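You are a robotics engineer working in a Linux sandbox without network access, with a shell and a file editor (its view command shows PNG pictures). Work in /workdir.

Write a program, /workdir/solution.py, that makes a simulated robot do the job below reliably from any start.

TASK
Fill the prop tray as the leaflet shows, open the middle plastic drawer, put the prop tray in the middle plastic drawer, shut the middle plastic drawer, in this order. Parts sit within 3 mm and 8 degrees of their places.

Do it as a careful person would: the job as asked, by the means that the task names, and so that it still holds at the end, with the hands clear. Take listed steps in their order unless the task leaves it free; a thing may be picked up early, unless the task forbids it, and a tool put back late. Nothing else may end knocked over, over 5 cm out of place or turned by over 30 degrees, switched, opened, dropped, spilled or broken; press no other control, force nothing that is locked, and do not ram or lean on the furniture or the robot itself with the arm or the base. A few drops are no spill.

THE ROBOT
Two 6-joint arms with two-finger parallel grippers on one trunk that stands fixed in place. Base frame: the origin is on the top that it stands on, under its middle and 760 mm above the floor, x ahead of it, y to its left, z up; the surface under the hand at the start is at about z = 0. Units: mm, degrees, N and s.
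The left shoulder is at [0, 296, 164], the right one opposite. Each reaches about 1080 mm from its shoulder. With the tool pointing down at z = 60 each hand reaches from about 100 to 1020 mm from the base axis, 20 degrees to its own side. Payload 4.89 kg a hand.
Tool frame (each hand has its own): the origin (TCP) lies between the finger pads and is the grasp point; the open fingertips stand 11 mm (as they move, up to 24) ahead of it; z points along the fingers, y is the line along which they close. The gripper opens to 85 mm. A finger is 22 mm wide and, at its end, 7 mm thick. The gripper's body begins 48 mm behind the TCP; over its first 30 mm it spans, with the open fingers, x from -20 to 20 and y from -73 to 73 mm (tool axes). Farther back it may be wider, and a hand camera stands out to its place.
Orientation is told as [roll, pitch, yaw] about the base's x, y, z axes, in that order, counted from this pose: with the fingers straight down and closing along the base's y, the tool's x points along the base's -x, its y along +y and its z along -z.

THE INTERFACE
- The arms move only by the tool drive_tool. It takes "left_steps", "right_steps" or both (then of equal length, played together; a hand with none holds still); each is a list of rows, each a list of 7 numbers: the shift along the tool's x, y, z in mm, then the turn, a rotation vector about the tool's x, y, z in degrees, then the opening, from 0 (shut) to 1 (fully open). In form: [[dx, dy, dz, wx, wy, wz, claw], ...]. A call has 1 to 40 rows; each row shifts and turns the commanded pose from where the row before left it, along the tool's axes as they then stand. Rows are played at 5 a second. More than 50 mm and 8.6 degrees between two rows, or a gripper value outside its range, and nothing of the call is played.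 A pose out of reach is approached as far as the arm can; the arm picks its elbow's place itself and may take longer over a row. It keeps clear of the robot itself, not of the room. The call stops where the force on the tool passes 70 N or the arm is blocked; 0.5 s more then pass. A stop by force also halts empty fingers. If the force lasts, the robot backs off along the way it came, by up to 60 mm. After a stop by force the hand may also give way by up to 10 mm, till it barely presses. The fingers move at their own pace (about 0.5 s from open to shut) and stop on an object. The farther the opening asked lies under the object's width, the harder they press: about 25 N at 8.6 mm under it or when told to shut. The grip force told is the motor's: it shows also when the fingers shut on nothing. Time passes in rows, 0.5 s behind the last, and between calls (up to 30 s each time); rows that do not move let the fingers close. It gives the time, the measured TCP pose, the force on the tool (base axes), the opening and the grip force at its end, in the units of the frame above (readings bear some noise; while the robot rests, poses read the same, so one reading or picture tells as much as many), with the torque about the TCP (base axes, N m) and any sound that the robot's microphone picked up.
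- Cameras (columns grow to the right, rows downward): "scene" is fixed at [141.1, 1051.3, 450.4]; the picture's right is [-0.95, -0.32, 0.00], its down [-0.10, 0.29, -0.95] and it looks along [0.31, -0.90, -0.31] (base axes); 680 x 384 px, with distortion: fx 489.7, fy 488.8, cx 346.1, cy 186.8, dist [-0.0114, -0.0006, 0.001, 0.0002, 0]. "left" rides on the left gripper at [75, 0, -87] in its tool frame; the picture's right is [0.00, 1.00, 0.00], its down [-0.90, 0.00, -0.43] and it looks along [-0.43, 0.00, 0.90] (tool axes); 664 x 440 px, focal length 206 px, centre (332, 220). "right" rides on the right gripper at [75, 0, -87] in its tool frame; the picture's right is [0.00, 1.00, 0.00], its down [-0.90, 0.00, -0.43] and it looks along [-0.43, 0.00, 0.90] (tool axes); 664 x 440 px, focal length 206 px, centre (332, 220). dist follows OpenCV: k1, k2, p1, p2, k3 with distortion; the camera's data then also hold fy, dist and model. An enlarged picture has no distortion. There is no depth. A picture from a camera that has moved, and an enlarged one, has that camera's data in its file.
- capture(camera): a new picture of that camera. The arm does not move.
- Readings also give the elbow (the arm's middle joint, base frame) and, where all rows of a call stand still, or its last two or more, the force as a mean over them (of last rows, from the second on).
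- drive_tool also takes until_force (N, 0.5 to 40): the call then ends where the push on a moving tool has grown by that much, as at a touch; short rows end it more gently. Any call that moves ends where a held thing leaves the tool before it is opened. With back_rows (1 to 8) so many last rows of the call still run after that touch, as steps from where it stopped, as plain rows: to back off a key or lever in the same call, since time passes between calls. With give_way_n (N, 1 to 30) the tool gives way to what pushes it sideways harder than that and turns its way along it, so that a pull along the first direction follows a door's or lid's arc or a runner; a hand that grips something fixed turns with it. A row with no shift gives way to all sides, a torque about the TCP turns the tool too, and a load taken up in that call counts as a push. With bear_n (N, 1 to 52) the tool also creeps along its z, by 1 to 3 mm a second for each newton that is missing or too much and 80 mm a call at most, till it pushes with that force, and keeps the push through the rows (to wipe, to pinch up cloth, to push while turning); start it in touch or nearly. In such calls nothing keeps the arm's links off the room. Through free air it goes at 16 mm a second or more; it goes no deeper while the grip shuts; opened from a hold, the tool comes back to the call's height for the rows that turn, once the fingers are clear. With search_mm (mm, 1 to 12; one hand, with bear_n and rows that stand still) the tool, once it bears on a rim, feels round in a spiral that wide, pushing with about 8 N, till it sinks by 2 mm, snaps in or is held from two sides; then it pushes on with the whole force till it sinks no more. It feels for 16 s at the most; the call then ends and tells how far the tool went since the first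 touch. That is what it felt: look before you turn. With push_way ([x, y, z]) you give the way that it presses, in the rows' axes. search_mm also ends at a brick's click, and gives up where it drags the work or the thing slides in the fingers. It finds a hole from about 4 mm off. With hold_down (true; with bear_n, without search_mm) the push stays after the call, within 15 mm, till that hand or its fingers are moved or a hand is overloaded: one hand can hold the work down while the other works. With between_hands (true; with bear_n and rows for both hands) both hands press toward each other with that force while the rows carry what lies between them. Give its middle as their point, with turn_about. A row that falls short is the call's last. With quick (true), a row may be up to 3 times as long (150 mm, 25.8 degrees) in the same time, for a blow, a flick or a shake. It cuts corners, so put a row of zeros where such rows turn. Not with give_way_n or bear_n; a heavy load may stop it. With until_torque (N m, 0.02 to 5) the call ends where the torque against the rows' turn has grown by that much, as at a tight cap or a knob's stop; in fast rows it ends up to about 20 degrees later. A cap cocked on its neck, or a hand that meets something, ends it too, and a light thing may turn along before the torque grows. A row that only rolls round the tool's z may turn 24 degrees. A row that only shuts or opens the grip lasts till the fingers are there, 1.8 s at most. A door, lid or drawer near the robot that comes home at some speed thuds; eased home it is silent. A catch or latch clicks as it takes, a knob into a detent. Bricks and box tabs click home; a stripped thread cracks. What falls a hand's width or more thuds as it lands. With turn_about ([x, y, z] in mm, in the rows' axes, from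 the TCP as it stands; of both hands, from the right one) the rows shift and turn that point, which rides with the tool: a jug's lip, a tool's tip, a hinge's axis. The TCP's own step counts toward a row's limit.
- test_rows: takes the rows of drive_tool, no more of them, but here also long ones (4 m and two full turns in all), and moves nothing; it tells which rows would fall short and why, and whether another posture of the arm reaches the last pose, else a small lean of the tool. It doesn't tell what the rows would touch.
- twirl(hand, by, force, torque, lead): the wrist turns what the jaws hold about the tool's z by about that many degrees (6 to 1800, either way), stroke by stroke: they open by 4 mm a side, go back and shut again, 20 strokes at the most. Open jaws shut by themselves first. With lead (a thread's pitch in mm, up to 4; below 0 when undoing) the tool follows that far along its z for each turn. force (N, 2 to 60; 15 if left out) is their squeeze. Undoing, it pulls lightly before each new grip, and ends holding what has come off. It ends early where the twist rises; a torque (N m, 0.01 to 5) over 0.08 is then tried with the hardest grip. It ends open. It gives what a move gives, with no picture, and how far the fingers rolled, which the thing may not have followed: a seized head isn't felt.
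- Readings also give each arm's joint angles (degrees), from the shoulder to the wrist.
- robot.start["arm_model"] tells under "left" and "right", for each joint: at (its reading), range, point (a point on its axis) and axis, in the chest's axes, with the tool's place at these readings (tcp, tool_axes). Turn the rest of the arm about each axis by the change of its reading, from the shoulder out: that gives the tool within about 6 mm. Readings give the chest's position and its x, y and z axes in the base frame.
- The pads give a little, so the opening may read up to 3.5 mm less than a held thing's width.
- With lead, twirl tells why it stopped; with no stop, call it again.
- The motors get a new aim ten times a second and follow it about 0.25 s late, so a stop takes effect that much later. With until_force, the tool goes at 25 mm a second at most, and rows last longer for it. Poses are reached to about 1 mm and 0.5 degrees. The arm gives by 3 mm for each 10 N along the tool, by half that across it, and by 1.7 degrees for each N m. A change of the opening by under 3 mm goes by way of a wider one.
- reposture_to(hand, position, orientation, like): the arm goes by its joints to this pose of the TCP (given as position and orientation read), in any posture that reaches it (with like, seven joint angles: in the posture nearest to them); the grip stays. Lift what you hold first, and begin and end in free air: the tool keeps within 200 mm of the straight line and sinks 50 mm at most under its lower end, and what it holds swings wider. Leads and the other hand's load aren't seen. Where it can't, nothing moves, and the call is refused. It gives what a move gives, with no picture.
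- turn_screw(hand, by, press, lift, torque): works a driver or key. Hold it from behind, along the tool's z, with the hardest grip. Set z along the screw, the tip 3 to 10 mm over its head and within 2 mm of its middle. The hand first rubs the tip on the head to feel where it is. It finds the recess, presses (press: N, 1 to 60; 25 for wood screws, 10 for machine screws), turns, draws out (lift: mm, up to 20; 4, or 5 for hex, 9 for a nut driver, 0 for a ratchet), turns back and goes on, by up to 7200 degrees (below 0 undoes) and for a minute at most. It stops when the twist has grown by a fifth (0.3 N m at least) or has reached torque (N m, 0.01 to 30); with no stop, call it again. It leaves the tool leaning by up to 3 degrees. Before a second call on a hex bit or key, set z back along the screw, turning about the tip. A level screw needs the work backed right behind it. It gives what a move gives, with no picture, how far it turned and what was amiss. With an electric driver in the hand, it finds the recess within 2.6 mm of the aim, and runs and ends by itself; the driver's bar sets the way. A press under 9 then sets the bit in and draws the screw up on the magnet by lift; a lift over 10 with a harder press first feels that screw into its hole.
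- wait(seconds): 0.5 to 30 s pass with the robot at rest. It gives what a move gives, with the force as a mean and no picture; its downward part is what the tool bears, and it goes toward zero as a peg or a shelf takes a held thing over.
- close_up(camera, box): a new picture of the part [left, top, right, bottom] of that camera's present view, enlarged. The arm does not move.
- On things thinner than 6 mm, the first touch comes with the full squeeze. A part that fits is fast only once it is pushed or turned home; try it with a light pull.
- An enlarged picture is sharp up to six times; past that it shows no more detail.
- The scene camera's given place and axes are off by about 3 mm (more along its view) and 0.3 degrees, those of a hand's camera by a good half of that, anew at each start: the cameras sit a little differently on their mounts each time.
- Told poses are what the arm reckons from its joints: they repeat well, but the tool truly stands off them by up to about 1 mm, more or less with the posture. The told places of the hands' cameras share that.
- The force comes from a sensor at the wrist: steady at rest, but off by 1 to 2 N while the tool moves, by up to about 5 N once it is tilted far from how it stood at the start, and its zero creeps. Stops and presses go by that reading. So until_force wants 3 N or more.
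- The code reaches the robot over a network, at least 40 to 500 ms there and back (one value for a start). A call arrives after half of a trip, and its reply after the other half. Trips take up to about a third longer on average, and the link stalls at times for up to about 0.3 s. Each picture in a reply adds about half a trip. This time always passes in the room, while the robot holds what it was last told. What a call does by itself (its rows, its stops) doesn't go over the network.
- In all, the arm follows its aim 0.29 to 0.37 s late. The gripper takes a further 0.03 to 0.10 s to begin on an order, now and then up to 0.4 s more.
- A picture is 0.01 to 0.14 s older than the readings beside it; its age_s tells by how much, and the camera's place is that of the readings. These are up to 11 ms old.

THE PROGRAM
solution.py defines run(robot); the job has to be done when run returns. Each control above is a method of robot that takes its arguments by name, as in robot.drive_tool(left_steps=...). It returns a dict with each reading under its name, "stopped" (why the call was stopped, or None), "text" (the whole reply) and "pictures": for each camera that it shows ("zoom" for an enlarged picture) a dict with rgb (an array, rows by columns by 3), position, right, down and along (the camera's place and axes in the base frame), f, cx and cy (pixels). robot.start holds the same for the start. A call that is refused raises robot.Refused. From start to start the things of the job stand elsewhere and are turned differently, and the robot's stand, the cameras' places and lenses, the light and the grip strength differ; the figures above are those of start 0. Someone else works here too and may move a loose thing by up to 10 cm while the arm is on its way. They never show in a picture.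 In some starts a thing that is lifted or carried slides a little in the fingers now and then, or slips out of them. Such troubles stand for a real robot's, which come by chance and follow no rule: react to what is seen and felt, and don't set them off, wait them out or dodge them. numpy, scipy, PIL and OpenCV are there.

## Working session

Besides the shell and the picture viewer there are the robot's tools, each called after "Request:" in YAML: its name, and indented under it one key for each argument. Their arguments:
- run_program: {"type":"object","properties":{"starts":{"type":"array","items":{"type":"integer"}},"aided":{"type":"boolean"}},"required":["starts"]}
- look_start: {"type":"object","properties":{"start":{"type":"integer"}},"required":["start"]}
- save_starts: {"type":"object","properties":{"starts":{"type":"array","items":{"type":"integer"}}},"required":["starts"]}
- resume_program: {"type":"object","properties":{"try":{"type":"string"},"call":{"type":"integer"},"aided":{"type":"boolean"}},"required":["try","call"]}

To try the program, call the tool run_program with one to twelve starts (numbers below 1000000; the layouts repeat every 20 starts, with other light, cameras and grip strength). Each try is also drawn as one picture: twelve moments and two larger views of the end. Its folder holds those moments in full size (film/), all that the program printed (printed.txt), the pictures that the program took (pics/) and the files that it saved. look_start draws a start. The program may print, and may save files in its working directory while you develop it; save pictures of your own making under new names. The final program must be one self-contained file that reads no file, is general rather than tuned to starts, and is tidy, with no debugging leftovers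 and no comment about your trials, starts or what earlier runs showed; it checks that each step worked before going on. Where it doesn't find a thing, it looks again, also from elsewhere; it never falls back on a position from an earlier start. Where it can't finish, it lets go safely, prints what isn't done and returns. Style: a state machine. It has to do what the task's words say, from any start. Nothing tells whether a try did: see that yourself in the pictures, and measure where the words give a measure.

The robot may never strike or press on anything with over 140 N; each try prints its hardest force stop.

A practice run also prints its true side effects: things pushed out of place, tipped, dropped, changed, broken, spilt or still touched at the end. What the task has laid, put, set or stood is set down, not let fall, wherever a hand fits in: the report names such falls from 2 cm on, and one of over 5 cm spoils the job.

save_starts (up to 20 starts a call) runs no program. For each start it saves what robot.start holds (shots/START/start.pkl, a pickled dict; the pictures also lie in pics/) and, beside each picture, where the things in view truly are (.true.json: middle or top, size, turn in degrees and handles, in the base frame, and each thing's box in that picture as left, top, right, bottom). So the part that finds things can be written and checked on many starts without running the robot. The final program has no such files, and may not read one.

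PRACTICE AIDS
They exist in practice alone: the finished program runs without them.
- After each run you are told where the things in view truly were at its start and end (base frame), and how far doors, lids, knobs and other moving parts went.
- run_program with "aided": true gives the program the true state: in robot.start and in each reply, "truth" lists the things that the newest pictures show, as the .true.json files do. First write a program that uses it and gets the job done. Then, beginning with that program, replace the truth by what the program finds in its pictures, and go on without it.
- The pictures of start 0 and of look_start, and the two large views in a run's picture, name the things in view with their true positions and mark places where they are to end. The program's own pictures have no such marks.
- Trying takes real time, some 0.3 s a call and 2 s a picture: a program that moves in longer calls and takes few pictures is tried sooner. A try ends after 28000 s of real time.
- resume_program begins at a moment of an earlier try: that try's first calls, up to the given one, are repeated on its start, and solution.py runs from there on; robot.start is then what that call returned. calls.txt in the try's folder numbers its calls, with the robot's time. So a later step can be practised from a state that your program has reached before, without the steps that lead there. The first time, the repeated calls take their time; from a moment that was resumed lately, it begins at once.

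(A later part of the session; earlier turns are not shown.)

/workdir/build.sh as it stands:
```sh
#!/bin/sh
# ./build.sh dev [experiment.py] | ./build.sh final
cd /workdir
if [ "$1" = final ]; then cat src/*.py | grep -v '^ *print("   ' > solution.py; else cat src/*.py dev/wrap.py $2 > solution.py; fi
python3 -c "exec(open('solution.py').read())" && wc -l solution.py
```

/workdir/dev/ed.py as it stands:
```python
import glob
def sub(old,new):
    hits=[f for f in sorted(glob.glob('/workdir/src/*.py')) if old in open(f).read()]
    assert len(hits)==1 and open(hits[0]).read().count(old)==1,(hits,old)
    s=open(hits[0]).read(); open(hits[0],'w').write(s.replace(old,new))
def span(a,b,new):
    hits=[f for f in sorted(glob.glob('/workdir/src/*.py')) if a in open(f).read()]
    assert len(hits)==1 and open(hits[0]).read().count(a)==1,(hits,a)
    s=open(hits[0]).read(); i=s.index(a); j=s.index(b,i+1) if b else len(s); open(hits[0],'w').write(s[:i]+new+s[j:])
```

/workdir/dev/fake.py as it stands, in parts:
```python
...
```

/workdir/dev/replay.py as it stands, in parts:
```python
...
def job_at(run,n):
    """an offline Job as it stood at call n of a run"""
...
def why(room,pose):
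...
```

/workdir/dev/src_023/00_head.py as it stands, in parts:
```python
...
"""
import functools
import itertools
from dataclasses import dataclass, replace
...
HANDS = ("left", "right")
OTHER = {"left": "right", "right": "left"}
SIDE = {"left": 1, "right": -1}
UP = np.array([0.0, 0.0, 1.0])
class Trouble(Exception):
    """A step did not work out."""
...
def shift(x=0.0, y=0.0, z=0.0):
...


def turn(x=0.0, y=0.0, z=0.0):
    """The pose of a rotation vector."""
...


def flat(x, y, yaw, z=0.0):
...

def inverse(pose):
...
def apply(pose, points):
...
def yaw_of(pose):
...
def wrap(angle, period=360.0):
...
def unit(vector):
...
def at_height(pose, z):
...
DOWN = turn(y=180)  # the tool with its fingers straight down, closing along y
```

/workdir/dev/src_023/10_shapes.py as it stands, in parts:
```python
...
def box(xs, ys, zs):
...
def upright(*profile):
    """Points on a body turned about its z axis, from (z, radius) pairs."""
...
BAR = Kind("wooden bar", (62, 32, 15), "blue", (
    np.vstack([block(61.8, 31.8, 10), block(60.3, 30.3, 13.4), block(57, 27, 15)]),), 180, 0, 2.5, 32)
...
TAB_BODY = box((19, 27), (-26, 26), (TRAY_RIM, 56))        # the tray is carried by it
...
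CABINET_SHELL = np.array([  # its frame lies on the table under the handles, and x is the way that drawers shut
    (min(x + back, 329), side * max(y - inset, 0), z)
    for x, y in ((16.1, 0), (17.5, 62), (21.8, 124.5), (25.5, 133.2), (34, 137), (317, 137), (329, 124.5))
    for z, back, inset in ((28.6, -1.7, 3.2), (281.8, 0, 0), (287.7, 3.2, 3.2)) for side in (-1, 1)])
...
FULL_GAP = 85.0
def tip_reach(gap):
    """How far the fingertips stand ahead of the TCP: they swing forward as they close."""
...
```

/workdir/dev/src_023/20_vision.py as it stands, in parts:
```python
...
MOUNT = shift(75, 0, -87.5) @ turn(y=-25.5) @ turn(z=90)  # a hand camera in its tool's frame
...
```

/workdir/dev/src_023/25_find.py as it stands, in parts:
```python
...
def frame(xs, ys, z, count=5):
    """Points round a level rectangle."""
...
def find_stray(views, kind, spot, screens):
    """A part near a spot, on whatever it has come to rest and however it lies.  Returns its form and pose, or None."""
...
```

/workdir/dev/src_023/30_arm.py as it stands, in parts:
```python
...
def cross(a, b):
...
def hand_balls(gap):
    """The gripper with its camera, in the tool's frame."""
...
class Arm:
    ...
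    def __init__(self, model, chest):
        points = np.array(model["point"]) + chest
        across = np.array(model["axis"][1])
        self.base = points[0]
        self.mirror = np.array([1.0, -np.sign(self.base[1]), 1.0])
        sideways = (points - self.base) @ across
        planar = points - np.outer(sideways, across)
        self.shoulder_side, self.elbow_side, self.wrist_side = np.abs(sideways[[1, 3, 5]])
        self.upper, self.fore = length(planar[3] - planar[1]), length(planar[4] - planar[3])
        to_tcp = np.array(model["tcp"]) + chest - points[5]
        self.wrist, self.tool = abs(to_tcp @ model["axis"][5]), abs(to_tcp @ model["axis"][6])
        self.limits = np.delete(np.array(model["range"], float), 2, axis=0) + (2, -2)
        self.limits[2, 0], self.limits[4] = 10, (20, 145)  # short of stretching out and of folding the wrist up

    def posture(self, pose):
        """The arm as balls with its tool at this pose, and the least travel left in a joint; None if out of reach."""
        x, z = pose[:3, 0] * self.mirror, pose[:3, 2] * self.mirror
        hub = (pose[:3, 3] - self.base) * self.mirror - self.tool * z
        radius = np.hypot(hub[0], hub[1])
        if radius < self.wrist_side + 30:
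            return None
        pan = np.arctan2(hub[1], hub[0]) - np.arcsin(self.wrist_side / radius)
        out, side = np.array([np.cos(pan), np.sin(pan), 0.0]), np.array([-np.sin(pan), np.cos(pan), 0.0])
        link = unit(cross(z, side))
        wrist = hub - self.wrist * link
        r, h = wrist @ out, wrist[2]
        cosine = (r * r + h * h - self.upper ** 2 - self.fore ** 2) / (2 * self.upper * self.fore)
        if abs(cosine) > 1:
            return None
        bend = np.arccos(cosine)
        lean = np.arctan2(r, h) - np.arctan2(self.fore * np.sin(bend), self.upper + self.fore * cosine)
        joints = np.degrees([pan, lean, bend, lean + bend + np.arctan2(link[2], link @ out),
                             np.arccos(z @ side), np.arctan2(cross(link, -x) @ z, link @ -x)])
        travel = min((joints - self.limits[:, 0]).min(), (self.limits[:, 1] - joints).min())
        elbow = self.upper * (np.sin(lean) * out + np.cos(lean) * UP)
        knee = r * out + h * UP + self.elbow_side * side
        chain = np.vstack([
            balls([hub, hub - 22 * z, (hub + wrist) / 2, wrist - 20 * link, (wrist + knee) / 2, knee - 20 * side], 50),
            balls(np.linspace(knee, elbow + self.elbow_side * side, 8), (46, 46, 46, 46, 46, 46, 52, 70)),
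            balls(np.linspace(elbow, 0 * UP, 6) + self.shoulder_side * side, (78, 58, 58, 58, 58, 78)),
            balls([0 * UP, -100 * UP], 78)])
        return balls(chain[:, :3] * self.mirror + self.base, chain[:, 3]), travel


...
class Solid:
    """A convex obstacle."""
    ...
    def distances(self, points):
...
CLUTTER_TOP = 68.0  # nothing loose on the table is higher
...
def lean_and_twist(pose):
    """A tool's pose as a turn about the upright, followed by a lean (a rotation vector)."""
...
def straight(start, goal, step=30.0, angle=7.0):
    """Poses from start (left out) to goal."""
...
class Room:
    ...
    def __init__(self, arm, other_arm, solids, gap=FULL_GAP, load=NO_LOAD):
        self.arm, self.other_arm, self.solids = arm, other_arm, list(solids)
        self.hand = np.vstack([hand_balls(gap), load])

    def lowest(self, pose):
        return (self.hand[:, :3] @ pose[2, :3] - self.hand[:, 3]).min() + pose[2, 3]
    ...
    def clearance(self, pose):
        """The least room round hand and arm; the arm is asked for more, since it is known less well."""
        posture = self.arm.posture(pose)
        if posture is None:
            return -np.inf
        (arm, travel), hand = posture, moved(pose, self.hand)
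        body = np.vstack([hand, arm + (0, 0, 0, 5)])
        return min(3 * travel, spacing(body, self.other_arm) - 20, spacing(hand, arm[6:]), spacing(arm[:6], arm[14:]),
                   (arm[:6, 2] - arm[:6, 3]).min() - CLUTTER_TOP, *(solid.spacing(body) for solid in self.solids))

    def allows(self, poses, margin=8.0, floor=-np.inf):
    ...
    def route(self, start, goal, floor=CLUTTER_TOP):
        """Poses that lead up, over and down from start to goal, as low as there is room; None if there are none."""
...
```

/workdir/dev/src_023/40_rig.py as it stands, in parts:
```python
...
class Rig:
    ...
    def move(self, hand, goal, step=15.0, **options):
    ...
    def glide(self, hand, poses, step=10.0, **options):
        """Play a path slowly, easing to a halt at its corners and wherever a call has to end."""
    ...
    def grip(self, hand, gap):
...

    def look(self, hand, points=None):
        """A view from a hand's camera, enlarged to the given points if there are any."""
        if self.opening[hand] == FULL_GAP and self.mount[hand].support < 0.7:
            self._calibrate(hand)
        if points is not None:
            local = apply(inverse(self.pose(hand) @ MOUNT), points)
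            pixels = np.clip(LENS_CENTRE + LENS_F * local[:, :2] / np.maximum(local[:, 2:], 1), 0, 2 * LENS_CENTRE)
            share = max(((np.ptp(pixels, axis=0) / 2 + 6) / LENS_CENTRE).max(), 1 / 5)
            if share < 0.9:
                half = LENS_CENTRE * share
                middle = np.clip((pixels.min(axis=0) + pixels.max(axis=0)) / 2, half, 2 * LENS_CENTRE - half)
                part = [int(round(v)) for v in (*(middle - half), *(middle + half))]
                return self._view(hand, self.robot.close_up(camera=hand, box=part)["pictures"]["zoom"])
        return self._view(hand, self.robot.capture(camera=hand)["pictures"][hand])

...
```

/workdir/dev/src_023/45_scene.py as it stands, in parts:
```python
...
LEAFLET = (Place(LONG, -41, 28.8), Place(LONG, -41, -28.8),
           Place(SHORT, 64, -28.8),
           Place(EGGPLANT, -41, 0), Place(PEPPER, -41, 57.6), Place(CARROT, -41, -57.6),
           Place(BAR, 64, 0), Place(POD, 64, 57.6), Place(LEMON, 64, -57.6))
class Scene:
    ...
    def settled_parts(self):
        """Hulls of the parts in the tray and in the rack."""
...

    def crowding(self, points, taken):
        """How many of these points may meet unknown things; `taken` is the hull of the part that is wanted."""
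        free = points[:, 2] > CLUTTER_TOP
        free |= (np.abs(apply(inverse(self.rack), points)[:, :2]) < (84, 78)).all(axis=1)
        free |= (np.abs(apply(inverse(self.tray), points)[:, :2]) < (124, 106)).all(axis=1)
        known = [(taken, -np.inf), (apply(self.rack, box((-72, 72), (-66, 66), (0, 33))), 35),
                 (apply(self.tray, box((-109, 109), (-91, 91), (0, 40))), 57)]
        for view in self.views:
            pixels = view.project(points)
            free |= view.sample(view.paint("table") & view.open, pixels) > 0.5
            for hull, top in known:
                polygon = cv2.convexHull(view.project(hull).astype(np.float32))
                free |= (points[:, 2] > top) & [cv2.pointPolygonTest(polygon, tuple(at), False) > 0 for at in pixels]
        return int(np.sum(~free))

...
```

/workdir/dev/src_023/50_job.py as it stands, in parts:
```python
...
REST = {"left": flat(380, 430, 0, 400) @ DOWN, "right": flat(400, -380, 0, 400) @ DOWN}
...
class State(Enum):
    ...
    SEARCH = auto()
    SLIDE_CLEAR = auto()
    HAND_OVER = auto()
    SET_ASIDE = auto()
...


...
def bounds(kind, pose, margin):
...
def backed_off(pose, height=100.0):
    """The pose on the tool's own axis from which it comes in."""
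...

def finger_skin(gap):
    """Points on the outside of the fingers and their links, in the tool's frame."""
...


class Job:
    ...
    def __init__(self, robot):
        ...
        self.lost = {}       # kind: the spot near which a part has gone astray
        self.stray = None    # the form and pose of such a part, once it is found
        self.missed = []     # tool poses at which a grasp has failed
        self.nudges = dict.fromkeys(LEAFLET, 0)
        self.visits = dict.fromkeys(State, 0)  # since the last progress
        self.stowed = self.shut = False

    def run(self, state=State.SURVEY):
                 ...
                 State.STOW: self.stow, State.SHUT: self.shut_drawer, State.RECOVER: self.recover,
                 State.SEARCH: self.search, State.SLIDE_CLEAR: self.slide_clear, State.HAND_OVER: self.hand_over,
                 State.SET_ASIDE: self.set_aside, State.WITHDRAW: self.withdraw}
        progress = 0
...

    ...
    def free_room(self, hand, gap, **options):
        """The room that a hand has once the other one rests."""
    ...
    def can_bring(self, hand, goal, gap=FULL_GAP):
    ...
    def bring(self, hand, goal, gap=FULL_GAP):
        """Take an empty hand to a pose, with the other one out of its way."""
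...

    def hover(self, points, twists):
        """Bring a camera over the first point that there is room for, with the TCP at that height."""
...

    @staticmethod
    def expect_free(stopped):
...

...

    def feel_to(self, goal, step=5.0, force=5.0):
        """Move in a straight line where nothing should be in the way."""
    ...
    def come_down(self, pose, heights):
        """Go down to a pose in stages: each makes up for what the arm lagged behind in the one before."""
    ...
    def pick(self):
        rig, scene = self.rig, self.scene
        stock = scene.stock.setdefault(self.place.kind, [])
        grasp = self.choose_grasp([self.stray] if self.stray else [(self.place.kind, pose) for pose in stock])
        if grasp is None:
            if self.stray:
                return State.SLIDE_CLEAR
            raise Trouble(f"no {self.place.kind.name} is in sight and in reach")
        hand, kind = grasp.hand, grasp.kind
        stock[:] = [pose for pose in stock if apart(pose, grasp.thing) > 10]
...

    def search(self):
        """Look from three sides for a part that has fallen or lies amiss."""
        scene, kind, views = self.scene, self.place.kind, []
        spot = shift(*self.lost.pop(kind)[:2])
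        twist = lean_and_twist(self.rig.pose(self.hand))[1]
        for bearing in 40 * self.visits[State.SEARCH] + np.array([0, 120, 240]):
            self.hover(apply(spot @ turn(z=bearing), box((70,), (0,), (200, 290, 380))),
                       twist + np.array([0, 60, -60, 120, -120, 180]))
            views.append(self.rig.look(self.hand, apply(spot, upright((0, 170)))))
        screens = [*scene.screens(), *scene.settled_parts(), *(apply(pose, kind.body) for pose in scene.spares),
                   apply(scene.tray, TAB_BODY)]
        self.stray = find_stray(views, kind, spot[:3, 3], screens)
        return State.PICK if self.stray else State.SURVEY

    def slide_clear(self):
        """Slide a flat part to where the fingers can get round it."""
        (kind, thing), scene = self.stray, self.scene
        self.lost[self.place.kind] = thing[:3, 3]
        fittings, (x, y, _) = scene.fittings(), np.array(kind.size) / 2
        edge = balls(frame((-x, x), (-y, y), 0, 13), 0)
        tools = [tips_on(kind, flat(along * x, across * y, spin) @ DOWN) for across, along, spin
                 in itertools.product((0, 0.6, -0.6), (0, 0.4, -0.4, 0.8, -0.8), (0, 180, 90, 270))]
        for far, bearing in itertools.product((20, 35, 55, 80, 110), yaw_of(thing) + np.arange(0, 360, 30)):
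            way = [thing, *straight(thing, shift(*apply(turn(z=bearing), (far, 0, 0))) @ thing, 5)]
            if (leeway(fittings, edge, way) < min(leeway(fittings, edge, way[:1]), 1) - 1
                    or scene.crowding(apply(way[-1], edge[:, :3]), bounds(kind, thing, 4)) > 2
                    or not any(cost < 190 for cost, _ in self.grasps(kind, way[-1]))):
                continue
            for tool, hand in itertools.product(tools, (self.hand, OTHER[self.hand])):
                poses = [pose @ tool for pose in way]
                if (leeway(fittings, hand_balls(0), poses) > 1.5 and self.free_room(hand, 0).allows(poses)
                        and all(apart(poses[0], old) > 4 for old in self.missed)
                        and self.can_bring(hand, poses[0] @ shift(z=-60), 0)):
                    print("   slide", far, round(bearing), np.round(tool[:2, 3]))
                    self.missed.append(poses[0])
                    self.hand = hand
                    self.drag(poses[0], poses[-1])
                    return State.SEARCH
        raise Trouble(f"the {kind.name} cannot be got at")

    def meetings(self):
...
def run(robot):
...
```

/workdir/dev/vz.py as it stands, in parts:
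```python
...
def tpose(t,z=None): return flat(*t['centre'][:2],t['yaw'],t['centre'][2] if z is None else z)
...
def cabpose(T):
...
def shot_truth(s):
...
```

View /workdir/v/a.png

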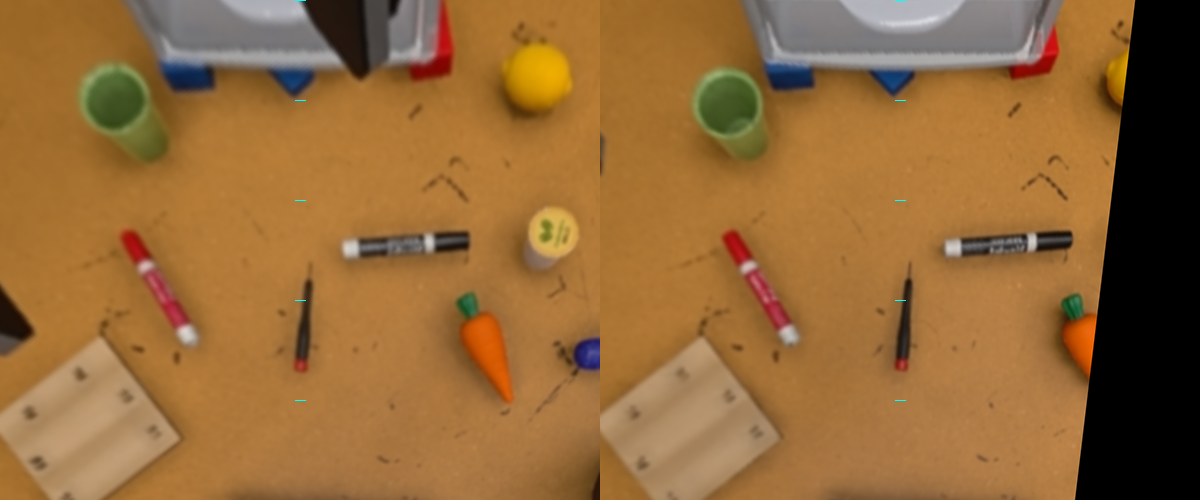

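```bash
cd /workdir && python3 - <<'E'
exec(open('dev/ed.py').read())
sub('''def finger_skin(gap):''','''def sloped(slope):
    """The tool pointing along x and so far below level, with its camera on top."""
    return turn(y=slope - 90) @ DOWN


def pinch_on(kind, thing, heading, slope):
    """The tool's pose and opening for taking a flat thing by its near end, with the fingers along the table."""
    x, y, _ = np.array(kind.size) / 2
    edge, corners = (apply(inverse(heading) @ thing, frame((-x, x), (-y, y), 0, count)) for count in (60, 2))
    depth = np.sort(corners[:, 0])[1] + 4
    sides = edge[edge[:, 0] < depth + 2, 1]
    gap, height = np.ptp(sides) + 8, 5.5 + 6.2 * np.cos(np.radians(slope)) - 4.7 * np.sin(np.radians(slope))
    tips = heading @ shift(depth, (sides.min() + sides.max()) / 2, height)
    return tips @ sloped(slope) @ shift(z=-tip_reach(min(gap, FULL_GAP))), gap


UNDERSIDE = np.vstack([box((-50,), (-14, 0, 14), (-85, -105, -125)),  # of the gripper, away from its camera
                       box((-42,), (-20, 0, 20), (-70, -140, -170, -200))])


def finger_skin(gap):''')
sub('''    SLIDE_CLEAR = auto()
''','''    DRAW_OUT = auto()
    SLIDE_CLEAR = auto()
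''')
sub('''                 State.SEARCH: self.search, State.SLIDE_CLEAR: self.slide_clear, State.HAND_OVER: self.hand_over,
                 State.SET_ASIDE: self.set_aside, State.WITHDRAW: self.withdraw}''','''                 State.SEARCH: self.search, State.DRAW_OUT: self.draw_out, State.SLIDE_CLEAR: self.slide_clear,
                 State.HAND_OVER: self.hand_over, State.SET_ASIDE: self.set_aside, State.WITHDRAW: self.withdraw}''')
span('    def hover(self','    @staticmethod','''    def bring_camera(self, poses):
        """Bring either hand to the first of these poses that there is room for."""
        for pose, hand in itertools.product(poses, (self.hand, OTHER[self.hand])):
            if self.free_room(hand, FULL_GAP).allows([pose]) and self.can_bring(hand, pose):
                return self.bring(hand, pose)
        raise Trouble("no camera can be brought to look")

    def hover(self, points, twists):
        """Bring a camera over the first point that there is room for, with the TCP at that height."""
        self.bring_camera([shift(*point) @ turn(z=twist) @ shift(MOUNT[0, 3]) @ DOWN
                           for point in points for twist in twists])

''')
sub('''        rig, scene = self.rig, self.scene
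        stock = scene.stock.setdefault''','''        rig, scene = self.rig, self.scene
        if self.stray and scene.under_cabinet(apply(self.stray[1], self.stray[0].points)):
            return State.DRAW_OUT
        stock = scene.stock.setdefault''')
sub('''                return State.SLIDE_CLEAR
            raise Trouble(f"no {self''','''                return State.SLIDE_CLEAR
            self.lost[self.place.kind] = (stock[0] if stock else scene.cabinet)[:3, 3]
            raise Trouble(f"no {self''')
span('    def search(self):','    def slide_clear','''    def search(self):
        """Look from three sides for a part that has fallen or lies amiss; by the cabinet, look under it."""
        scene, kind, views = self.scene, self.place.kind, []
        spot = shift(*self.lost.pop(kind)[:2])
        twist = lean_and_twist(self.rig.pose(self.hand))[1]
        for side in (-1, 0, 1):
            if scene.under_cabinet(apply(spot, upright((0, 40)))):
                self.bring_camera([spot @ turn(z=yaw_of(scene.cabinet) + side * skew) @ sloped(slope) @ shift(z=-220)
                                   for slope in (35, 45) for skew in (30, 15, 0)])
            else:
                self.hover(apply(spot @ turn(z=40 * self.visits[State.SEARCH] + 120 * side), box((70,), (0,), (200, 290, 380))),
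                           twist + np.array([0, 60, -60, 120, -120, 180]))
            views.append(self.rig.look(self.hand, apply(spot, upright((0, 170)))))
        screens = [*scene.screens(), *scene.settled_parts(), *(apply(pose, kind.body) for pose in scene.spares),
                   apply(scene.tray, TAB_BODY)]
        self.stray = find_stray(views, kind, spot[:3, 3], screens)
        scene.views = scene.views[:8] + views
        return State.PICK if self.stray else State.SURVEY

    def pinches(self, kind, thing):
        """Ways to draw a thing from under the cabinet, the best first: hand, opening and the poses on the way in."""
        cabinet, taken = self.scene.cabinet, bounds(kind, thing, 4)
        shell, out = Solid(CABINET_SHELL, cabinet), -cabinet[:3, 0]
        skews = sorted(range(-45, 46, 3), key=lambda skew: abs(wrap(yaw_of(inverse(cabinet) @ thing) - skew, 90)))
        for slope, skew, far in itertools.product((40, 31, 22), skews[:21], (70, 45, 22)):
            pose, gap = pinch_on(kind, thing, cabinet @ turn(z=skew), slope)
            way = [shift(*(far + 35) * out + 80 * UP) @ pose, shift(*far * out) @ pose, pose]
            fingers = box((11,), np.outer((-1, 1), (gap / 2, gap / 2 + 8)).ravel(), tip_reach(min(gap, FULL_GAP)) - np.arange(2, 40))
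            if (gap > FULL_GAP or shell.distances(apply(pose, fingers)).min() < 0
                    or self.scene.crowding(np.vstack([apply(at, UNDERSIDE) for at in way[1:]]), taken) > 1):
                continue
            for hand in (self.hand, OTHER[self.hand]):
                if self.free_room(hand, gap).allows(way, -4) and self.can_bring(hand, way[0], gap):
                    print("   pinch", hand, slope, skew, far, round(gap))
                    yield hand, gap, way

    def draw_out(self):
        """Pinch the end of a part that lies under the cabinet, and draw it forward."""
        rig, (kind, thing) = self.rig, self.stray
        self.lost[self.place.kind] = thing[:3, 3]
        for hand, gap, (above, entry, pose) in self.pinches(kind, thing):
            self.bring(hand, above, gap)
            self.come_down(entry, (4, 0))
            rig.move(hand, pose, 1.5, until_force=3.5)
            rig.grip(hand, max(gap - 22, 0))
            rig.move(hand, entry, 3, until_force=6)
            self.lost[self.place.kind] = (thing + rig.pose(hand) - pose)[:3, 3]
            rig.grip(hand, gap)
            self.feel_to(above)
            return State.SEARCH
        raise Trouble(f"the {kind.name} lies too far under the cabinet")

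''')
sub('''    def crowding(self''','''    def under_cabinet(self, points):
        x, y, _ = apply(inverse(self.cabinet), points).T
        return bool(np.any((x > 22) & (np.abs(y) < 90)))

    def crowding(self''')
E
cat > dev/t42.py <<'E'
exec(open('dev/replay.py').read())
j,V=job_at('022_start32',207); T=flat(649,-392,5,7.5); C=j.scene.cabinet
j.place=LEAFLET[6]
for T2 in (T, shift(*-22*C[:3,0])@T,shift(*-67*C[:3,0])@T):
    print('under',j.scene.under_cabinet(apply(T2,BAR.points)))
    g=j.pinches(BAR,T2); [next(g,None) for _ in range(3)]
shell=Solid(CABINET_SHELL,C)
for skew in (10,15,20,25,30):
    pose,gap=pinch_on(BAR,T,C@turn(z=skew),22)
    fingers = box((11,), np.outer((-1, 1), (gap / 2, gap / 2 + 8)).ravel(), tip_reach(gap) - np.arange(2, 40))
    print(skew,round(gap),shell.distances(apply(pose,fingers)).min().round(1),[why(j.free_room(h,gap),pose) for h in HANDS],j.scene.crowding(apply(pose,UNDERSIDE),bounds(BAR,T,4)))
for n in (11,13):
    Tn=shot_truth(n); b=tpose([t for t in Tn if 'bar' in t['name']][0]); p=apply(inverse(cabpose(Tn))@b,BAR.points); print(n,p.max(0),p.min(0))
E
python3 dev/t42.py
```

```text
under TrueTraceback (most recent call last):
  File "/workdir/dev/t42.py", line 6, in <module>
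    g=j.pinches(BAR,T2); [next(g,None) for _ in range(3)]
                          ~~~~^^^^^^^^
  File "/workdir/src/50_job.py", line 759, in pinches
    pose, gap = pinch_on(kind, thing, cabinet @ turn(z=skew), slope)
                ~~~~~~~~^^^^^^^^^^^^^^^^^^^^^^^^^^^^^^^^^^^^^^^^^^^^
  File "/workdir/src/50_job.py", line 102, in pinch_on
    edge, corners = (apply(inverse(heading) @ thing, frame((-x, x), (-y, y), 0, count)) for count in (60, 2))
    ^^^^^^^^^^^^^
  File "/workdir/src/50_job.py", line 102, in <genexpr>
    edge, corners = (apply(inverse(heading) @ thing, frame((-x, x), (-y, y), 0, count)) for count in (60, 2))
                                                     ~~~~~^^^^^^^^^^^^^^^^^^^^^^^^^^^^
  File "/workdir/src/25_find.py", line 24, in frame
    return np.vstack([box(np.linspace(*xs, count), ys, (z,)), box(xs, np.linspace(*ys, count)[1:-1], (z,))])
           ~~~~~~~~~^^^^^^^^^^^^^^^^^^^^^^^^^^^^^^^^^^^^^^^^^^^^^^^^^^^^^^^^^^^^^^^^^^^^^^^^^^^^^^^^^^^^^^^^
    return _nx.concatenate(arrs, 0, dtype=dtype, casting=casting)
           ~~~~~~~~~~~~~~~^^^^^^^^^^^^^^^^^^^^^^^^^^^^^^^^^^^^^^^
ValueError: all the input array dimensions except for the concatenation axis must match exactly, but along dimension 1, the array at index 0 has size 3 and the array at index 1 has size 0
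```

```bash
cd /workdir && python3 - <<'E'
exec(open('dev/ed.py').read())
sub('''(apply(inverse(heading) @ thing, frame((-x, x), (-y, y), 0, count)) for count in (60, 2))''','''(apply(inverse(heading) @ thing, points)
                     for points in (frame((-x, x), (-y, y), 0, 60), box((-x, x), (-y, y), (0,))))''')
E
python3 dev/t42.py
```

```text
under True
under True
   pinch left 40 42 70 40
   pinch left 40 42 45 40
   pinch left 40 42 22 40
under False
   pinch left 40 42 70 40
   pinch left 40 42 45 40
   pinch left 40 42 22 40
10 50 21.4 [{'travel': 31, 'other': 139, 'self': 66, 'low': -119, 'solids': [318, 76, 106, 168, 0, 81, 39, 154]}, {'travel': 21, 'other': 401, 'self': 43, 'low': -119, 'solids': [97, 174, 177, 364, 0, 81, 39, 138]}] 0
15 47 20.8 [{'travel': 26, 'other': 128, 'self': 61, 'low': -118, 'solids': [294, 69, 95, 183, -1, 81, 39, 154]}, {'travel': 17, 'other': 400, 'self': 43, 'low': -120, 'solids': [97, 174, 177, 387, -1, 81, 39, 141]}] 0
20 45 20.2 [{'travel': 20, 'other': 119, 'self': 57, 'low': -116, 'solids': [271, 61, 82, 199, -1, 81, 39, 153]}, {'travel': 14, 'other': 400, 'self': 45, 'low': -121, 'solids': [97, 175, 177, 402, -1, 81, 39, 143]}] 0
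25 43 19.5 [{'travel': 15, 'other': 110, 'self': 53, 'low': -114, 'solids': [247, 53, 67, 214, -2, 80, 38, 152]}, {'travel': 11, 'other': 401, 'self': 47, 'low': -121, 'solids': [97, 179, 178, 411, -2, 80, 38, 131]}] 0
30 42 18.7 [{'travel': 10, 'other': 102, 'self': 47, 'low': -111, 'solids': [224, 46, 51, 221, -2, 80, 39, 151]}, {'travel': 9, 'other': 402, 'self': 49, 'low': -121, 'solids': [82, 185, 180, 420, -2, 80, 39, 121]}] 0
11 [-13.27  45.31  15.5 ] [-53.64 -20.42   0.5 ]
13 [-115.02  113.64   15.5 ] [-168.4    44.33    0.5 ]
```

```bash
cd /workdir && python3 - <<'E'
exec(open('dev/replay.py').read())
j,V=job_at('022_start32',207)
for h in HANDS:
    m=j.rig.robot.start['arm_model'][h]; print(h,m['range'],m['at']); a=j.rig.arms[h]; print(a.upper,a.fore,a.wrist,a.tool,a.wrist_side,a.elbow_side)
E
ls dev; head -30 dev/t31.py
```

```text
left [[-170.0, 170.0], [-95.0, 112.0], [0.0, 0.0], [2.0, 164.0], [-66.0, 273.0], [-170.0, 170.0], [-175.0, 175.0]] [34.05, 14.08, 0.0, 66.99, 81.09, 90.06, 34.07]
425.0668047074689 392.0149011721989 99.9167 242.04122000000007 133.99529999999996 7.023449999999994
right [[-170.0, 170.0], [-95.0, 112.0], [0.0, 0.0], [2.0, 164.0], [-66.0, 273.0], [-170.0, 170.0], [-175.0, 175.0]] [-41.42, -21.96, 0.0, 108.07, 86.12, 90.0, -41.39]
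425.04504989861704 391.9925224819055 100.04280999999997 242.02826 133.98262999999997 6.969599999999996
base0.py
dl.py
e1.py
e10.py
e11.py
e12.py
e13.py
e14.py
e2.py
e3.py
e4.py
e5.py
ed.py
fake.py
kin0.py
leaf.pkl
leaf.py
opt.py
replay.py
src_017
src_018
src_023
src_v1
t1.py
t10.py
t11.py
t12.py
t13.py
t14.py
t15.py
t16.py
t17.py
t18.py
t2.py
t20.py
t21.py
t22.py
t23.py
t24.py
t25.py
t26.py
t27.py
t28.py
t29.py
t3.py
t30.py
t31.py
t32.py
t33.py
t4.py
t40.py
t41.py
t42.py
t5.py
t6.py
t7.py
t8.py
t9.py
toyobs.pkl
vz.py
wrap.py
exec(open('/workdir/dev/fake.py').read())
def parts(room,pose):
    po=room.arm.posture(pose)
    if po is None: return 'unreach'
    (arm,travel),hand=po,moved(pose,room.hand); body=np.vstack([hand,arm+(0,0,0,5)])
    return np.round([3*travel,spacing(body,room.other_arm)-20,spacing(hand,arm[6:]),spacing(arm[:6],arm[14:]),(arm[:6,2]-arm[:6,3]).min()-CLUTTER_TOP,*(s.spacing(body) for s in room.solids)]).astype(int)
j,T=fakejob(1)
for hand in HANDS:
    room=j.free_room(hand,38,without=('handle','drawer')); best=[]
    for slope,skew,twist in itertools.product((20,30,40,50),range(-60,61,10),(90,-90)):
        tool=PULL_POINT@turn(y=slope)@turn(z=skew)@turn(y=-90)@DOWN@turn(z=twist)@shift(z=-17)
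        P=[j.cabinet@shift(-out)@tool@shift(z=-back) for out,back in ((0,0),(0,40),(70,0),(140,0),(205,0),(205,40))]
        c=[room.clearance(p) for p in P]; best.append((round(min(c),1),slope,skew,twist,int(np.argmin(c)),str(parts(room,P[np.argmin(c)]))))
    for b in sorted(best)[::-1][:3]: print(hand,*b)
j,T=fakejob(2)
for pl in LEAFLET:
    for hand in HANDS:
        room=j.free_room(hand,pl.kind.width)
        print(pl.kind.name,hand,*[parts(room,j.tray@pl.pose@tool_on(pl.kind,s))[:7] for s in (0,180)],end=' | ')
    print()
for n in range(20):
    j,T=fakejob(n); out=[]
    for a in ((PULL_POINT,17,38,(90,-90)),(PUSH_POINT,tip_reach(0),0,(0,90,-90,180))):
        try: h,t=j.drawer_tool(*a); out+=[h,np.round(np.degrees([np.arctan2(-t[2,2],t[0,2]),np.arcsin(t[1,2])]))]
        except Trouble: out+=['none']
    print(n,*out,end='; ')
```

```bash
cd /workdir
python3 - <<'E'
exec(open('dev/ed.py').read())
sub("return turn(y=slope - 90) @ DOWN\n","return turn(y=slope - 90) @ DOWN @ turn(z=180)\n")
E
cat > dev/t43.py <<'E'
exec(open('dev/replay.py').read())
j,V=job_at('022_start32',207); T=flat(649,-392,5,7.5); C=j.scene.cabinet
shell=Solid(CABINET_SHELL,C)
for slope in (22,28,34,40):
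  for skew in (0,10,20,30):
    pose,gap=pinch_on(BAR,T,C@turn(z=skew),slope)
    fingers = box((11,), np.outer((-1, 1), (gap / 2, gap / 2 + 8)).ravel(), tip_reach(gap) - np.arange(2, 40))
    W=[why(j.free_room(h,gap),pose) for h in HANDS]
    print(slope,skew,round(gap),shell.distances(apply(pose,fingers)).min().round(1),[(w['travel'],w['self'],w['low']+68,min(w['solids'])) for w in W],apply(pose,UNDERSIDE)[:,2].min().round())
E
python3 dev/t43.py
```

```text
22 0 57 0.7 [(-3, 72, -53, 2), (13, 39, -47, 2)] 2.0
22 10 50 0.1 [(3, 66, -51, 0), (5, 43, -51, 0)] 3.0
22 20 45 -0.8 [(9, 57, -48, -1), (-2, 45, -53, -1)] 3.0
22 30 42 -1.6 [(10, 47, -43, -2), (-5, 49, -53, -2)] 3.0
28 0 57 -0.7 [(-2, 72, -24, 0), (17, 48, -15, 0)] 14.0
28 10 50 -1.1 [(5, 67, -21, -2), (7, 49, -20, -2)] 14.0
28 20 45 -2.1 [(13, 59, -17, -3), (-1, 52, -23, -3)] 15.0
28 30 42 -3.4 [(13, 50, -10, -3), (-5, 56, -23, -3)] 15.0
34 0 57 -2.0 [(-1, 72, 6, -3), (19, 57, 15, -3)] 23.0
34 10 50 -2.6 [(7, 68, 9, -4), (9, 56, 10, -4)] 24.0
34 20 45 -3.6 [(16, 61, 14, -5), (0, 58, 7, -5)] 25.0
34 30 42 -4.9 [(16, 54, 22, -5), (-4, 62, 6, -5)] 25.0
40 0 57 -3.1 [(0, 73, 34, -5), (22, 61, 45, -5)] 33.0
40 10 50 -4.3 [(9, 69, 38, -6), (11, 63, 39, -6)] 34.0
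40 20 45 -5.3 [(18, 63, 44, -6), (0, 64, 36, -6)] 34.0
40 30 42 -6.7 [(20, 57, 53, -8), (-4, 68, 35, -8)] 34.0
```

```bash
cd /workdir && python3 - <<'E'
exec(open('dev/ed.py').read())
sub('''  # short of stretching out and of folding the wrist up
''','''  # short of stretching out and of folding the wrist up
        self.flipped = False  # whether the wrist stands over a level tool, instead of hanging under it
''')
sub('''        link = unit(cross(z, side))
''','''        link = unit(cross(side, z) if self.flipped else cross(z, side))
''')
sub('''    def look(self, hand, points=None):''','''    def flip_wrist(self, hand):
        """Change to the wrist's other posture, with the tool where it is."""
        *arm, pitch, swivel, roll = self.reading[hand + "_joint angles"]
        self.reading = self.robot.reposture_to(
            hand=hand, position=self.reading[hand + "_position"], orientation=self.reading[hand + "_orientation"],
            like=[*arm, pitch - float(np.copysign(180, swivel)), -swivel, wrap(roll + 180)])
        self.aim[hand], self.arms[hand].flipped = self.pose(hand), self.reading[hand + "_joint angles"][5] < 0

    def look(self, hand, points=None):''')
sub('''    def bring_camera(self''','''    def turn_wrist(self, hand, flipped):
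        """Flip the wrist or flip it back, high over the table and with the tool pointing across the arm."""
        if self.rig.arms[hand].flipped != flipped:
            self.bring(hand, flat(580, 60 * SIDE[hand], -55 * SIDE[hand], 480) @ sloped(10) @ turn(z=90 * SIDE[hand]))
            self.rig.flip_wrist(hand)
        if self.rig.arms[hand].flipped != flipped:
            raise Trouble("the wrist has not turned over")

    def bring_camera(self''')
span('    def pinches(','    def slide_clear','''    def pinches(self, kind, thing):
        """Ways to draw a thing from under the cabinet, the best first: hand, opening and the poses on the way in."""
        cabinet, taken = self.scene.cabinet, bounds(kind, thing, 4)
        shell, out = Solid(CABINET_SHELL, cabinet), -cabinet[:3, 0]
        skews = sorted(range(-45, 46, 3), key=lambda skew: abs(wrap(yaw_of(inverse(cabinet) @ thing) - skew, 90)))
        for bite, slope, skew, far in itertools.product((9, 4, 2), (40, 31, 22), skews[:24], (70, 45, 22)):
            pose, gap = pinch_on(kind, thing, cabinet @ turn(z=skew), slope, bite)
            way = [shift(*(far + 35) * out + 80 * UP) @ pose, shift(*far * out) @ pose, pose]
            fingers = box((11,), np.outer((-1, 1), (gap / 2, gap / 2 + 8)).ravel(), tip_reach(gap) - np.arange(2, 40))
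            if (shell.distances(apply(pose, fingers)).min() < 0
                    or self.scene.crowding(np.vstack([apply(at, UNDERSIDE) for at in way[1:]]), taken) > 1):
                continue
            for hand in (self.hand, OTHER[self.hand]):
                room = self.free_room(hand, gap)
                room.arm = copy.copy(room.arm)
                room.arm.flipped, room.ground = True, 40
                if room.allows(way, -3):
                    print("   pinch", hand, bite, slope, skew, far, round(gap))
                    yield hand, gap, way

    def draw_out(self):
        """Pinch the end of a part that lies under the cabinet, and draw it forward."""
        rig, (kind, thing) = self.rig, self.stray
        self.lost[self.place.kind] = thing[:3, 3]
        for hand, gap, (above, entry, pose) in self.pinches(kind, thing):
            self.turn_wrist(hand, True)
            self.bring(hand, above, gap)
            self.come_down(entry, (4, 0))
            rig.move(hand, pose, 1.5, until_force=3.5)
            rig.grip(hand, max(gap - 22, 0))
            rig.move(hand, entry, 3, until_force=6)
            self.lost[self.place.kind] = (thing + rig.pose(hand) - pose)[:3, 3]
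            rig.grip(hand, gap)
            self.feel_to(above)
            self.turn_wrist(hand, False)
            return State.SEARCH
        raise Trouble(f"the {kind.name} lies too far under the cabinet")

''')
sub("def pinch_on(kind, thing, heading, slope):","def pinch_on(kind, thing, heading, slope, bite):")
sub("np.sort(corners[:, 0])[1] + 4","np.sort(corners[:, 0])[1] + bite")
sub("gap, height = np.ptp(sides) + 8, 5.5","gap = min(np.ptp(sides) + 8, FULL_GAP)\n    height = 5.5")
sub("shift(z=-tip_reach(min(gap, FULL_GAP))), gap","shift(z=-tip_reach(gap)), gap")
sub("import functools\n","import copy\nimport functools\n")
sub('''        self.hand = np.vstack([hand_balls(gap), load])
''','''        self.hand = np.vstack([hand_balls(gap), load])
        self.ground = CLUTTER_TOP  # the level that the wrist keeps over
''')
sub("arm[:6, 3]).min() - CLUTTER_TOP","arm[:6, 3]).min() - self.ground")
E
cat > dev/t42.py <<'E'
exec(open('dev/replay.py').read())
j,V=job_at('022_start32',207); T=flat(649,-392,5,7.5); C=j.scene.cabinet
j.place=LEAFLET[6]
P={h:flat(580, 60 * SIDE[h], -55 * SIDE[h], 480) @ sloped(10) @ turn(z=90 * SIDE[h]) for h in HANDS}
for h in HANDS:
    for tw in (0,180):
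      for f in (False,True):
        j.rig.arms[h].flipped=f; r=j.free_room(h,85); print(h,tw,f,why(r,P[h]@turn(z=tw)), '' if f else len(r.route(REST[h],P[h]@turn(z=tw)) or []))
    j.rig.arms[h].flipped=False
for T2 in (T, shift(*-22*C[:3,0])@T,shift(*-44*C[:3,0])@T):
    print('under',j.scene.under_cabinet(apply(T2,BAR.points)))
    for h,gap,way in itertools.islice(j.pinches(BAR,T2),2):
        j.rig.arms[h].flipped=True; r=j.free_room(h,gap); print('     ',[len(r.route(P[h]@turn(z=tw),way[0]) or []) for tw in (0,180)],why(r,way[2])); j.rig.arms[h].flipped=False
E
python3 dev/t42.py
```

```text
left 0 False {'travel': 21, 'other': 356, 'self': 92, 'low': 288, 'solids': [700, 173, 177, 187, 399, 477, 524, 442]} 18
left 0 True {'travel': 21, 'other': 360, 'self': 92, 'low': 404, 'solids': [700, 174, 177, 187, 399, 477, 524, 442]} 
left 180 False {'travel': 21, 'other': 356, 'self': 92, 'low': 288, 'solids': [732, 173, 177, 187, 399, 477, 524, 442]} 32
left 180 True {'travel': 21, 'other': 360, 'self': 92, 'low': 404, 'solids': [732, 174, 177, 187, 399, 477, 524, 442]} 
right 0 False {'travel': 21, 'other': 326, 'self': 92, 'low': 288, 'solids': [97, 174, 177, 241, 147, 231, 297, 170]} 18
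right 0 True {'travel': 21, 'other': 329, 'self': 92, 'low': 404, 'solids': [97, 174, 177, 241, 264, 332, 386, 271]} 
right 180 False {'travel': 21, 'other': 326, 'self': 92, 'low': 288, 'solids': [97, 174, 177, 241, 147, 231, 297, 170]} 32
right 180 True {'travel': 21, 'other': 329, 'self': 92, 'low': 404, 'solids': [97, 174, 177, 241, 232, 328, 386, 262]} 
under True
   pinch right 4 22 9 70 50
      [38, 17] {'travel': 27, 'other': 397, 'self': 56, 'low': -10, 'solids': [97, 174, 177, 349, 0, 42, 34, 75]}
   pinch left 4 22 9 70 50
      [22, 18] {'travel': 2, 'other': 102, 'self': 67, 'low': -10, 'solids': [306, 77, 92, 195, 0, 42, 34, 107]}
under True
   pinch right 9 40 42 70 40
      [29, 16] {'travel': 40, 'other': 405, 'self': 82, 'low': 59, 'solids': [64, 193, 183, 427, 2, 13, 29, 45]}
   pinch right 9 40 42 45 40
      [29, 16] {'travel': 40, 'other': 405, 'self': 82, 'low': 59, 'solids': [64, 193, 183, 427, 2, 13, 29, 45]}
under True
   pinch right 9 40 42 70 40
      [29, 16] {'travel': 38, 'other': 404, 'self': 82, 'low': 59, 'solids': [72, 190, 182, 418, 18, 30, 43, 64]}
   pinch right 9 40 42 45 40
      [29, 16] {'travel': 38, 'other': 404, 'self': 82, 'low': 59, 'solids': [72, 190, 182, 418, 18, 30, 43, 64]}
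```

```bash
cd /workdir && python3 - <<'E'
exec(open('dev/ed.py').read())
sub("sloped(10) @ turn(z=90 * SIDE[hand])","sloped(10) @ turn(z=-90 * SIDE[hand])")
span('UNDERSIDE = ','def finger_skin','''UNDERSIDE = np.vstack([box((-48,), range(-21, 22, 7), (-90, -125)),  # of the gripper, away from its camera
                       box((-45,), range(-30, 31, 10), (-150, -200, -245))])


''')
sub('''            if (shell.distances(apply(pose, fingers)).min() < 0
                    or self.scene.crowding(np.vstack([apply(at, UNDERSIDE) for at in way[1:]]), taken) > 1):
''','''            if shell.distances(apply(pose, fingers)).min() < 0 or self.scene.crowding(
                    np.vstack([apply(at, UNDERSIDE) for at in straight(pose, way[1], 6)]), taken) > 1:
''')
sub('''        self.stray = None
        rig.grip(hand, max(rig.gap(hand) + 4, 8))
        rig.move(hand, backed_off(rig.pose(hand) @ shift(z=-40 * (rig.pose(hand)[2, 3] < 250))), until_force=15)
''','''        self.stray = None
        rig.grip(hand, max(rig.gap(hand) + 4, 8))
        back = rig.pose(hand) @ shift(z=-40 * (rig.pose(hand)[2, 3] < 250))
        rig.glide(hand, [back, at_height(back, max(back[2, 3], 100))], until_force=15)
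        self.turn_wrist(hand, False)
''')
E
sed -i 's/turn(z=90 \* SIDE/turn(z=-90 * SIDE/' dev/t42.py; python3 dev/t42.py | tail -15 | grep -v travel
cat > dev/e15.py <<'E'
def experiment(job):
    """resumed with six parts in"""
    job.place=LEAFLET[6]; job.scene.filled={p:np.eye(4) for p in LEAFLET[:6]}
    orig=job.inspect
    def insp():
        s=orig()
        return State.END if len(job.scene.filled)>6 else s
    job.inspect=insp; globals()['PATIENCE']=16
    job.run()
E
./build.sh dev dev/e15.py
```

```text
under True
   pinch right 4 22 9 70 50
   pinch left 4 22 9 70 50
under True
   pinch right 9 40 42 70 40
   pinch right 9 40 42 45 40
under True
   pinch right 9 40 42 70 40
   pinch right 9 40 42 45 40
1960 solution.py
```

Request:
resume_program:
  try: "022_start32"
  call: 225
  aided: true

```text
start 32: the program ran to its end; ended at 721 s after 107 calls; force stops 0; side effects: none; picture: runs/024_start32/film.png
truly, at the start (base frame, mm): prop tray middle [203.0, -91.0, 28.0], turned -132.0 degrees; long divider middle [435.0, -10.0, 22.0], turned -91.0 degrees; long divider middle [480.0, -11.0, 22.0], turned -91.0 degrees; short divider middle [525.0, -11.0, 22.0], turned -91.0 degrees; toy carrot middle [296.0, -373.0, 20.0], turned -12.0 degrees; toy eggplant middle [214.0, -474.0, 16.0], turned 57.0 degrees; toy pepper middle [537.0, -382.0, 22.0], turned -110.0 degrees; toy lemon middle [472.0, -570.0, 25.0], turned 34.0 degrees; flat wooden bar middle [649.0, -392.0, 8.0], turned 5.0 degrees; coffee pod middle [342.0, -480.0, 22.0], turned -53.0 degrees; toy carrot middle [217.0, 200.0, 20.0], turned -159.0 degrees; toy eggplant middle [425.0, 295.0, 16.0], turned -176.0 degrees; toy lemon middle [295.0, 299.0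, 25.0], turned 64.0 degrees; coffee pod middle [418.0, 129.0, 22.0], turned 89.0 degrees; middle plastic drawer middle [741.0, -487.0, 136.0], slid to 0.0 (shut 0.0, open 210.0); middle plastic drawer inside top [704.0, -457.0, 122.0], turned -128.0 degrees
truly, at the end (base frame, mm): prop tray middle [201.0, -95.0, 28.0], turned -132.0 degrees; long divider middle [207.0, -46.0, 14.0], turned -132.0 degrees; long divider middle [250.0, -83.0, 14.0], turned -132.0 degrees; short divider middle [137.0, -124.0, 14.0], turned -132.0 degrees; toy carrot middle [296.0, -373.0, 20.0], turned -12.0 degrees; toy eggplant middle [214.0, -474.0, 16.0], turned 57.0 degrees; toy pepper middle [271.0, -104.0, 26.0], turned -132.0 degrees; toy lemon middle [472.0, -570.0, 25.0], turned 34.0 degrees; flat wooden bar middle [649.0, -392.0, 8.0], turned 5.0 degrees; coffee pod middle [342.0, -480.0, 22.0], turned -53.0 degrees; toy carrot middle [186.0, -27.0, 24.0], turned -132.0 degrees; toy eggplant middle [228.0, -66.0, 20.0], turned -132.0 degrees; toy lemon middle [295.0, 299.0, 25.0], turned 64.0 degrees; coffee pod middle [418.0, 129.0, 22.0], turned 89.0 degrees; middle plastic drawer middle [741.0, -487.0, 136.0], slid to 0.0 (shut 0.0, open 210.0); middle plastic drawer inside top [704.0, -457.0, 122.0], turned -128.0 degrees
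truly, parts that move: middle plastic drawer slides from 0 (shut) to 210 (open) mm: 0 at the start, 0 to 0 on the way, 0 at the end
PICK: no wooden bar is in sight and in reach
PICK: no wooden bar is in sight and in reach
PICK: no wooden bar is in sight and in reach
Not done: the wooden bar is not in its place; the coffee pod is not in its place; the lemon is not in its place; the tray is not in the drawer
```

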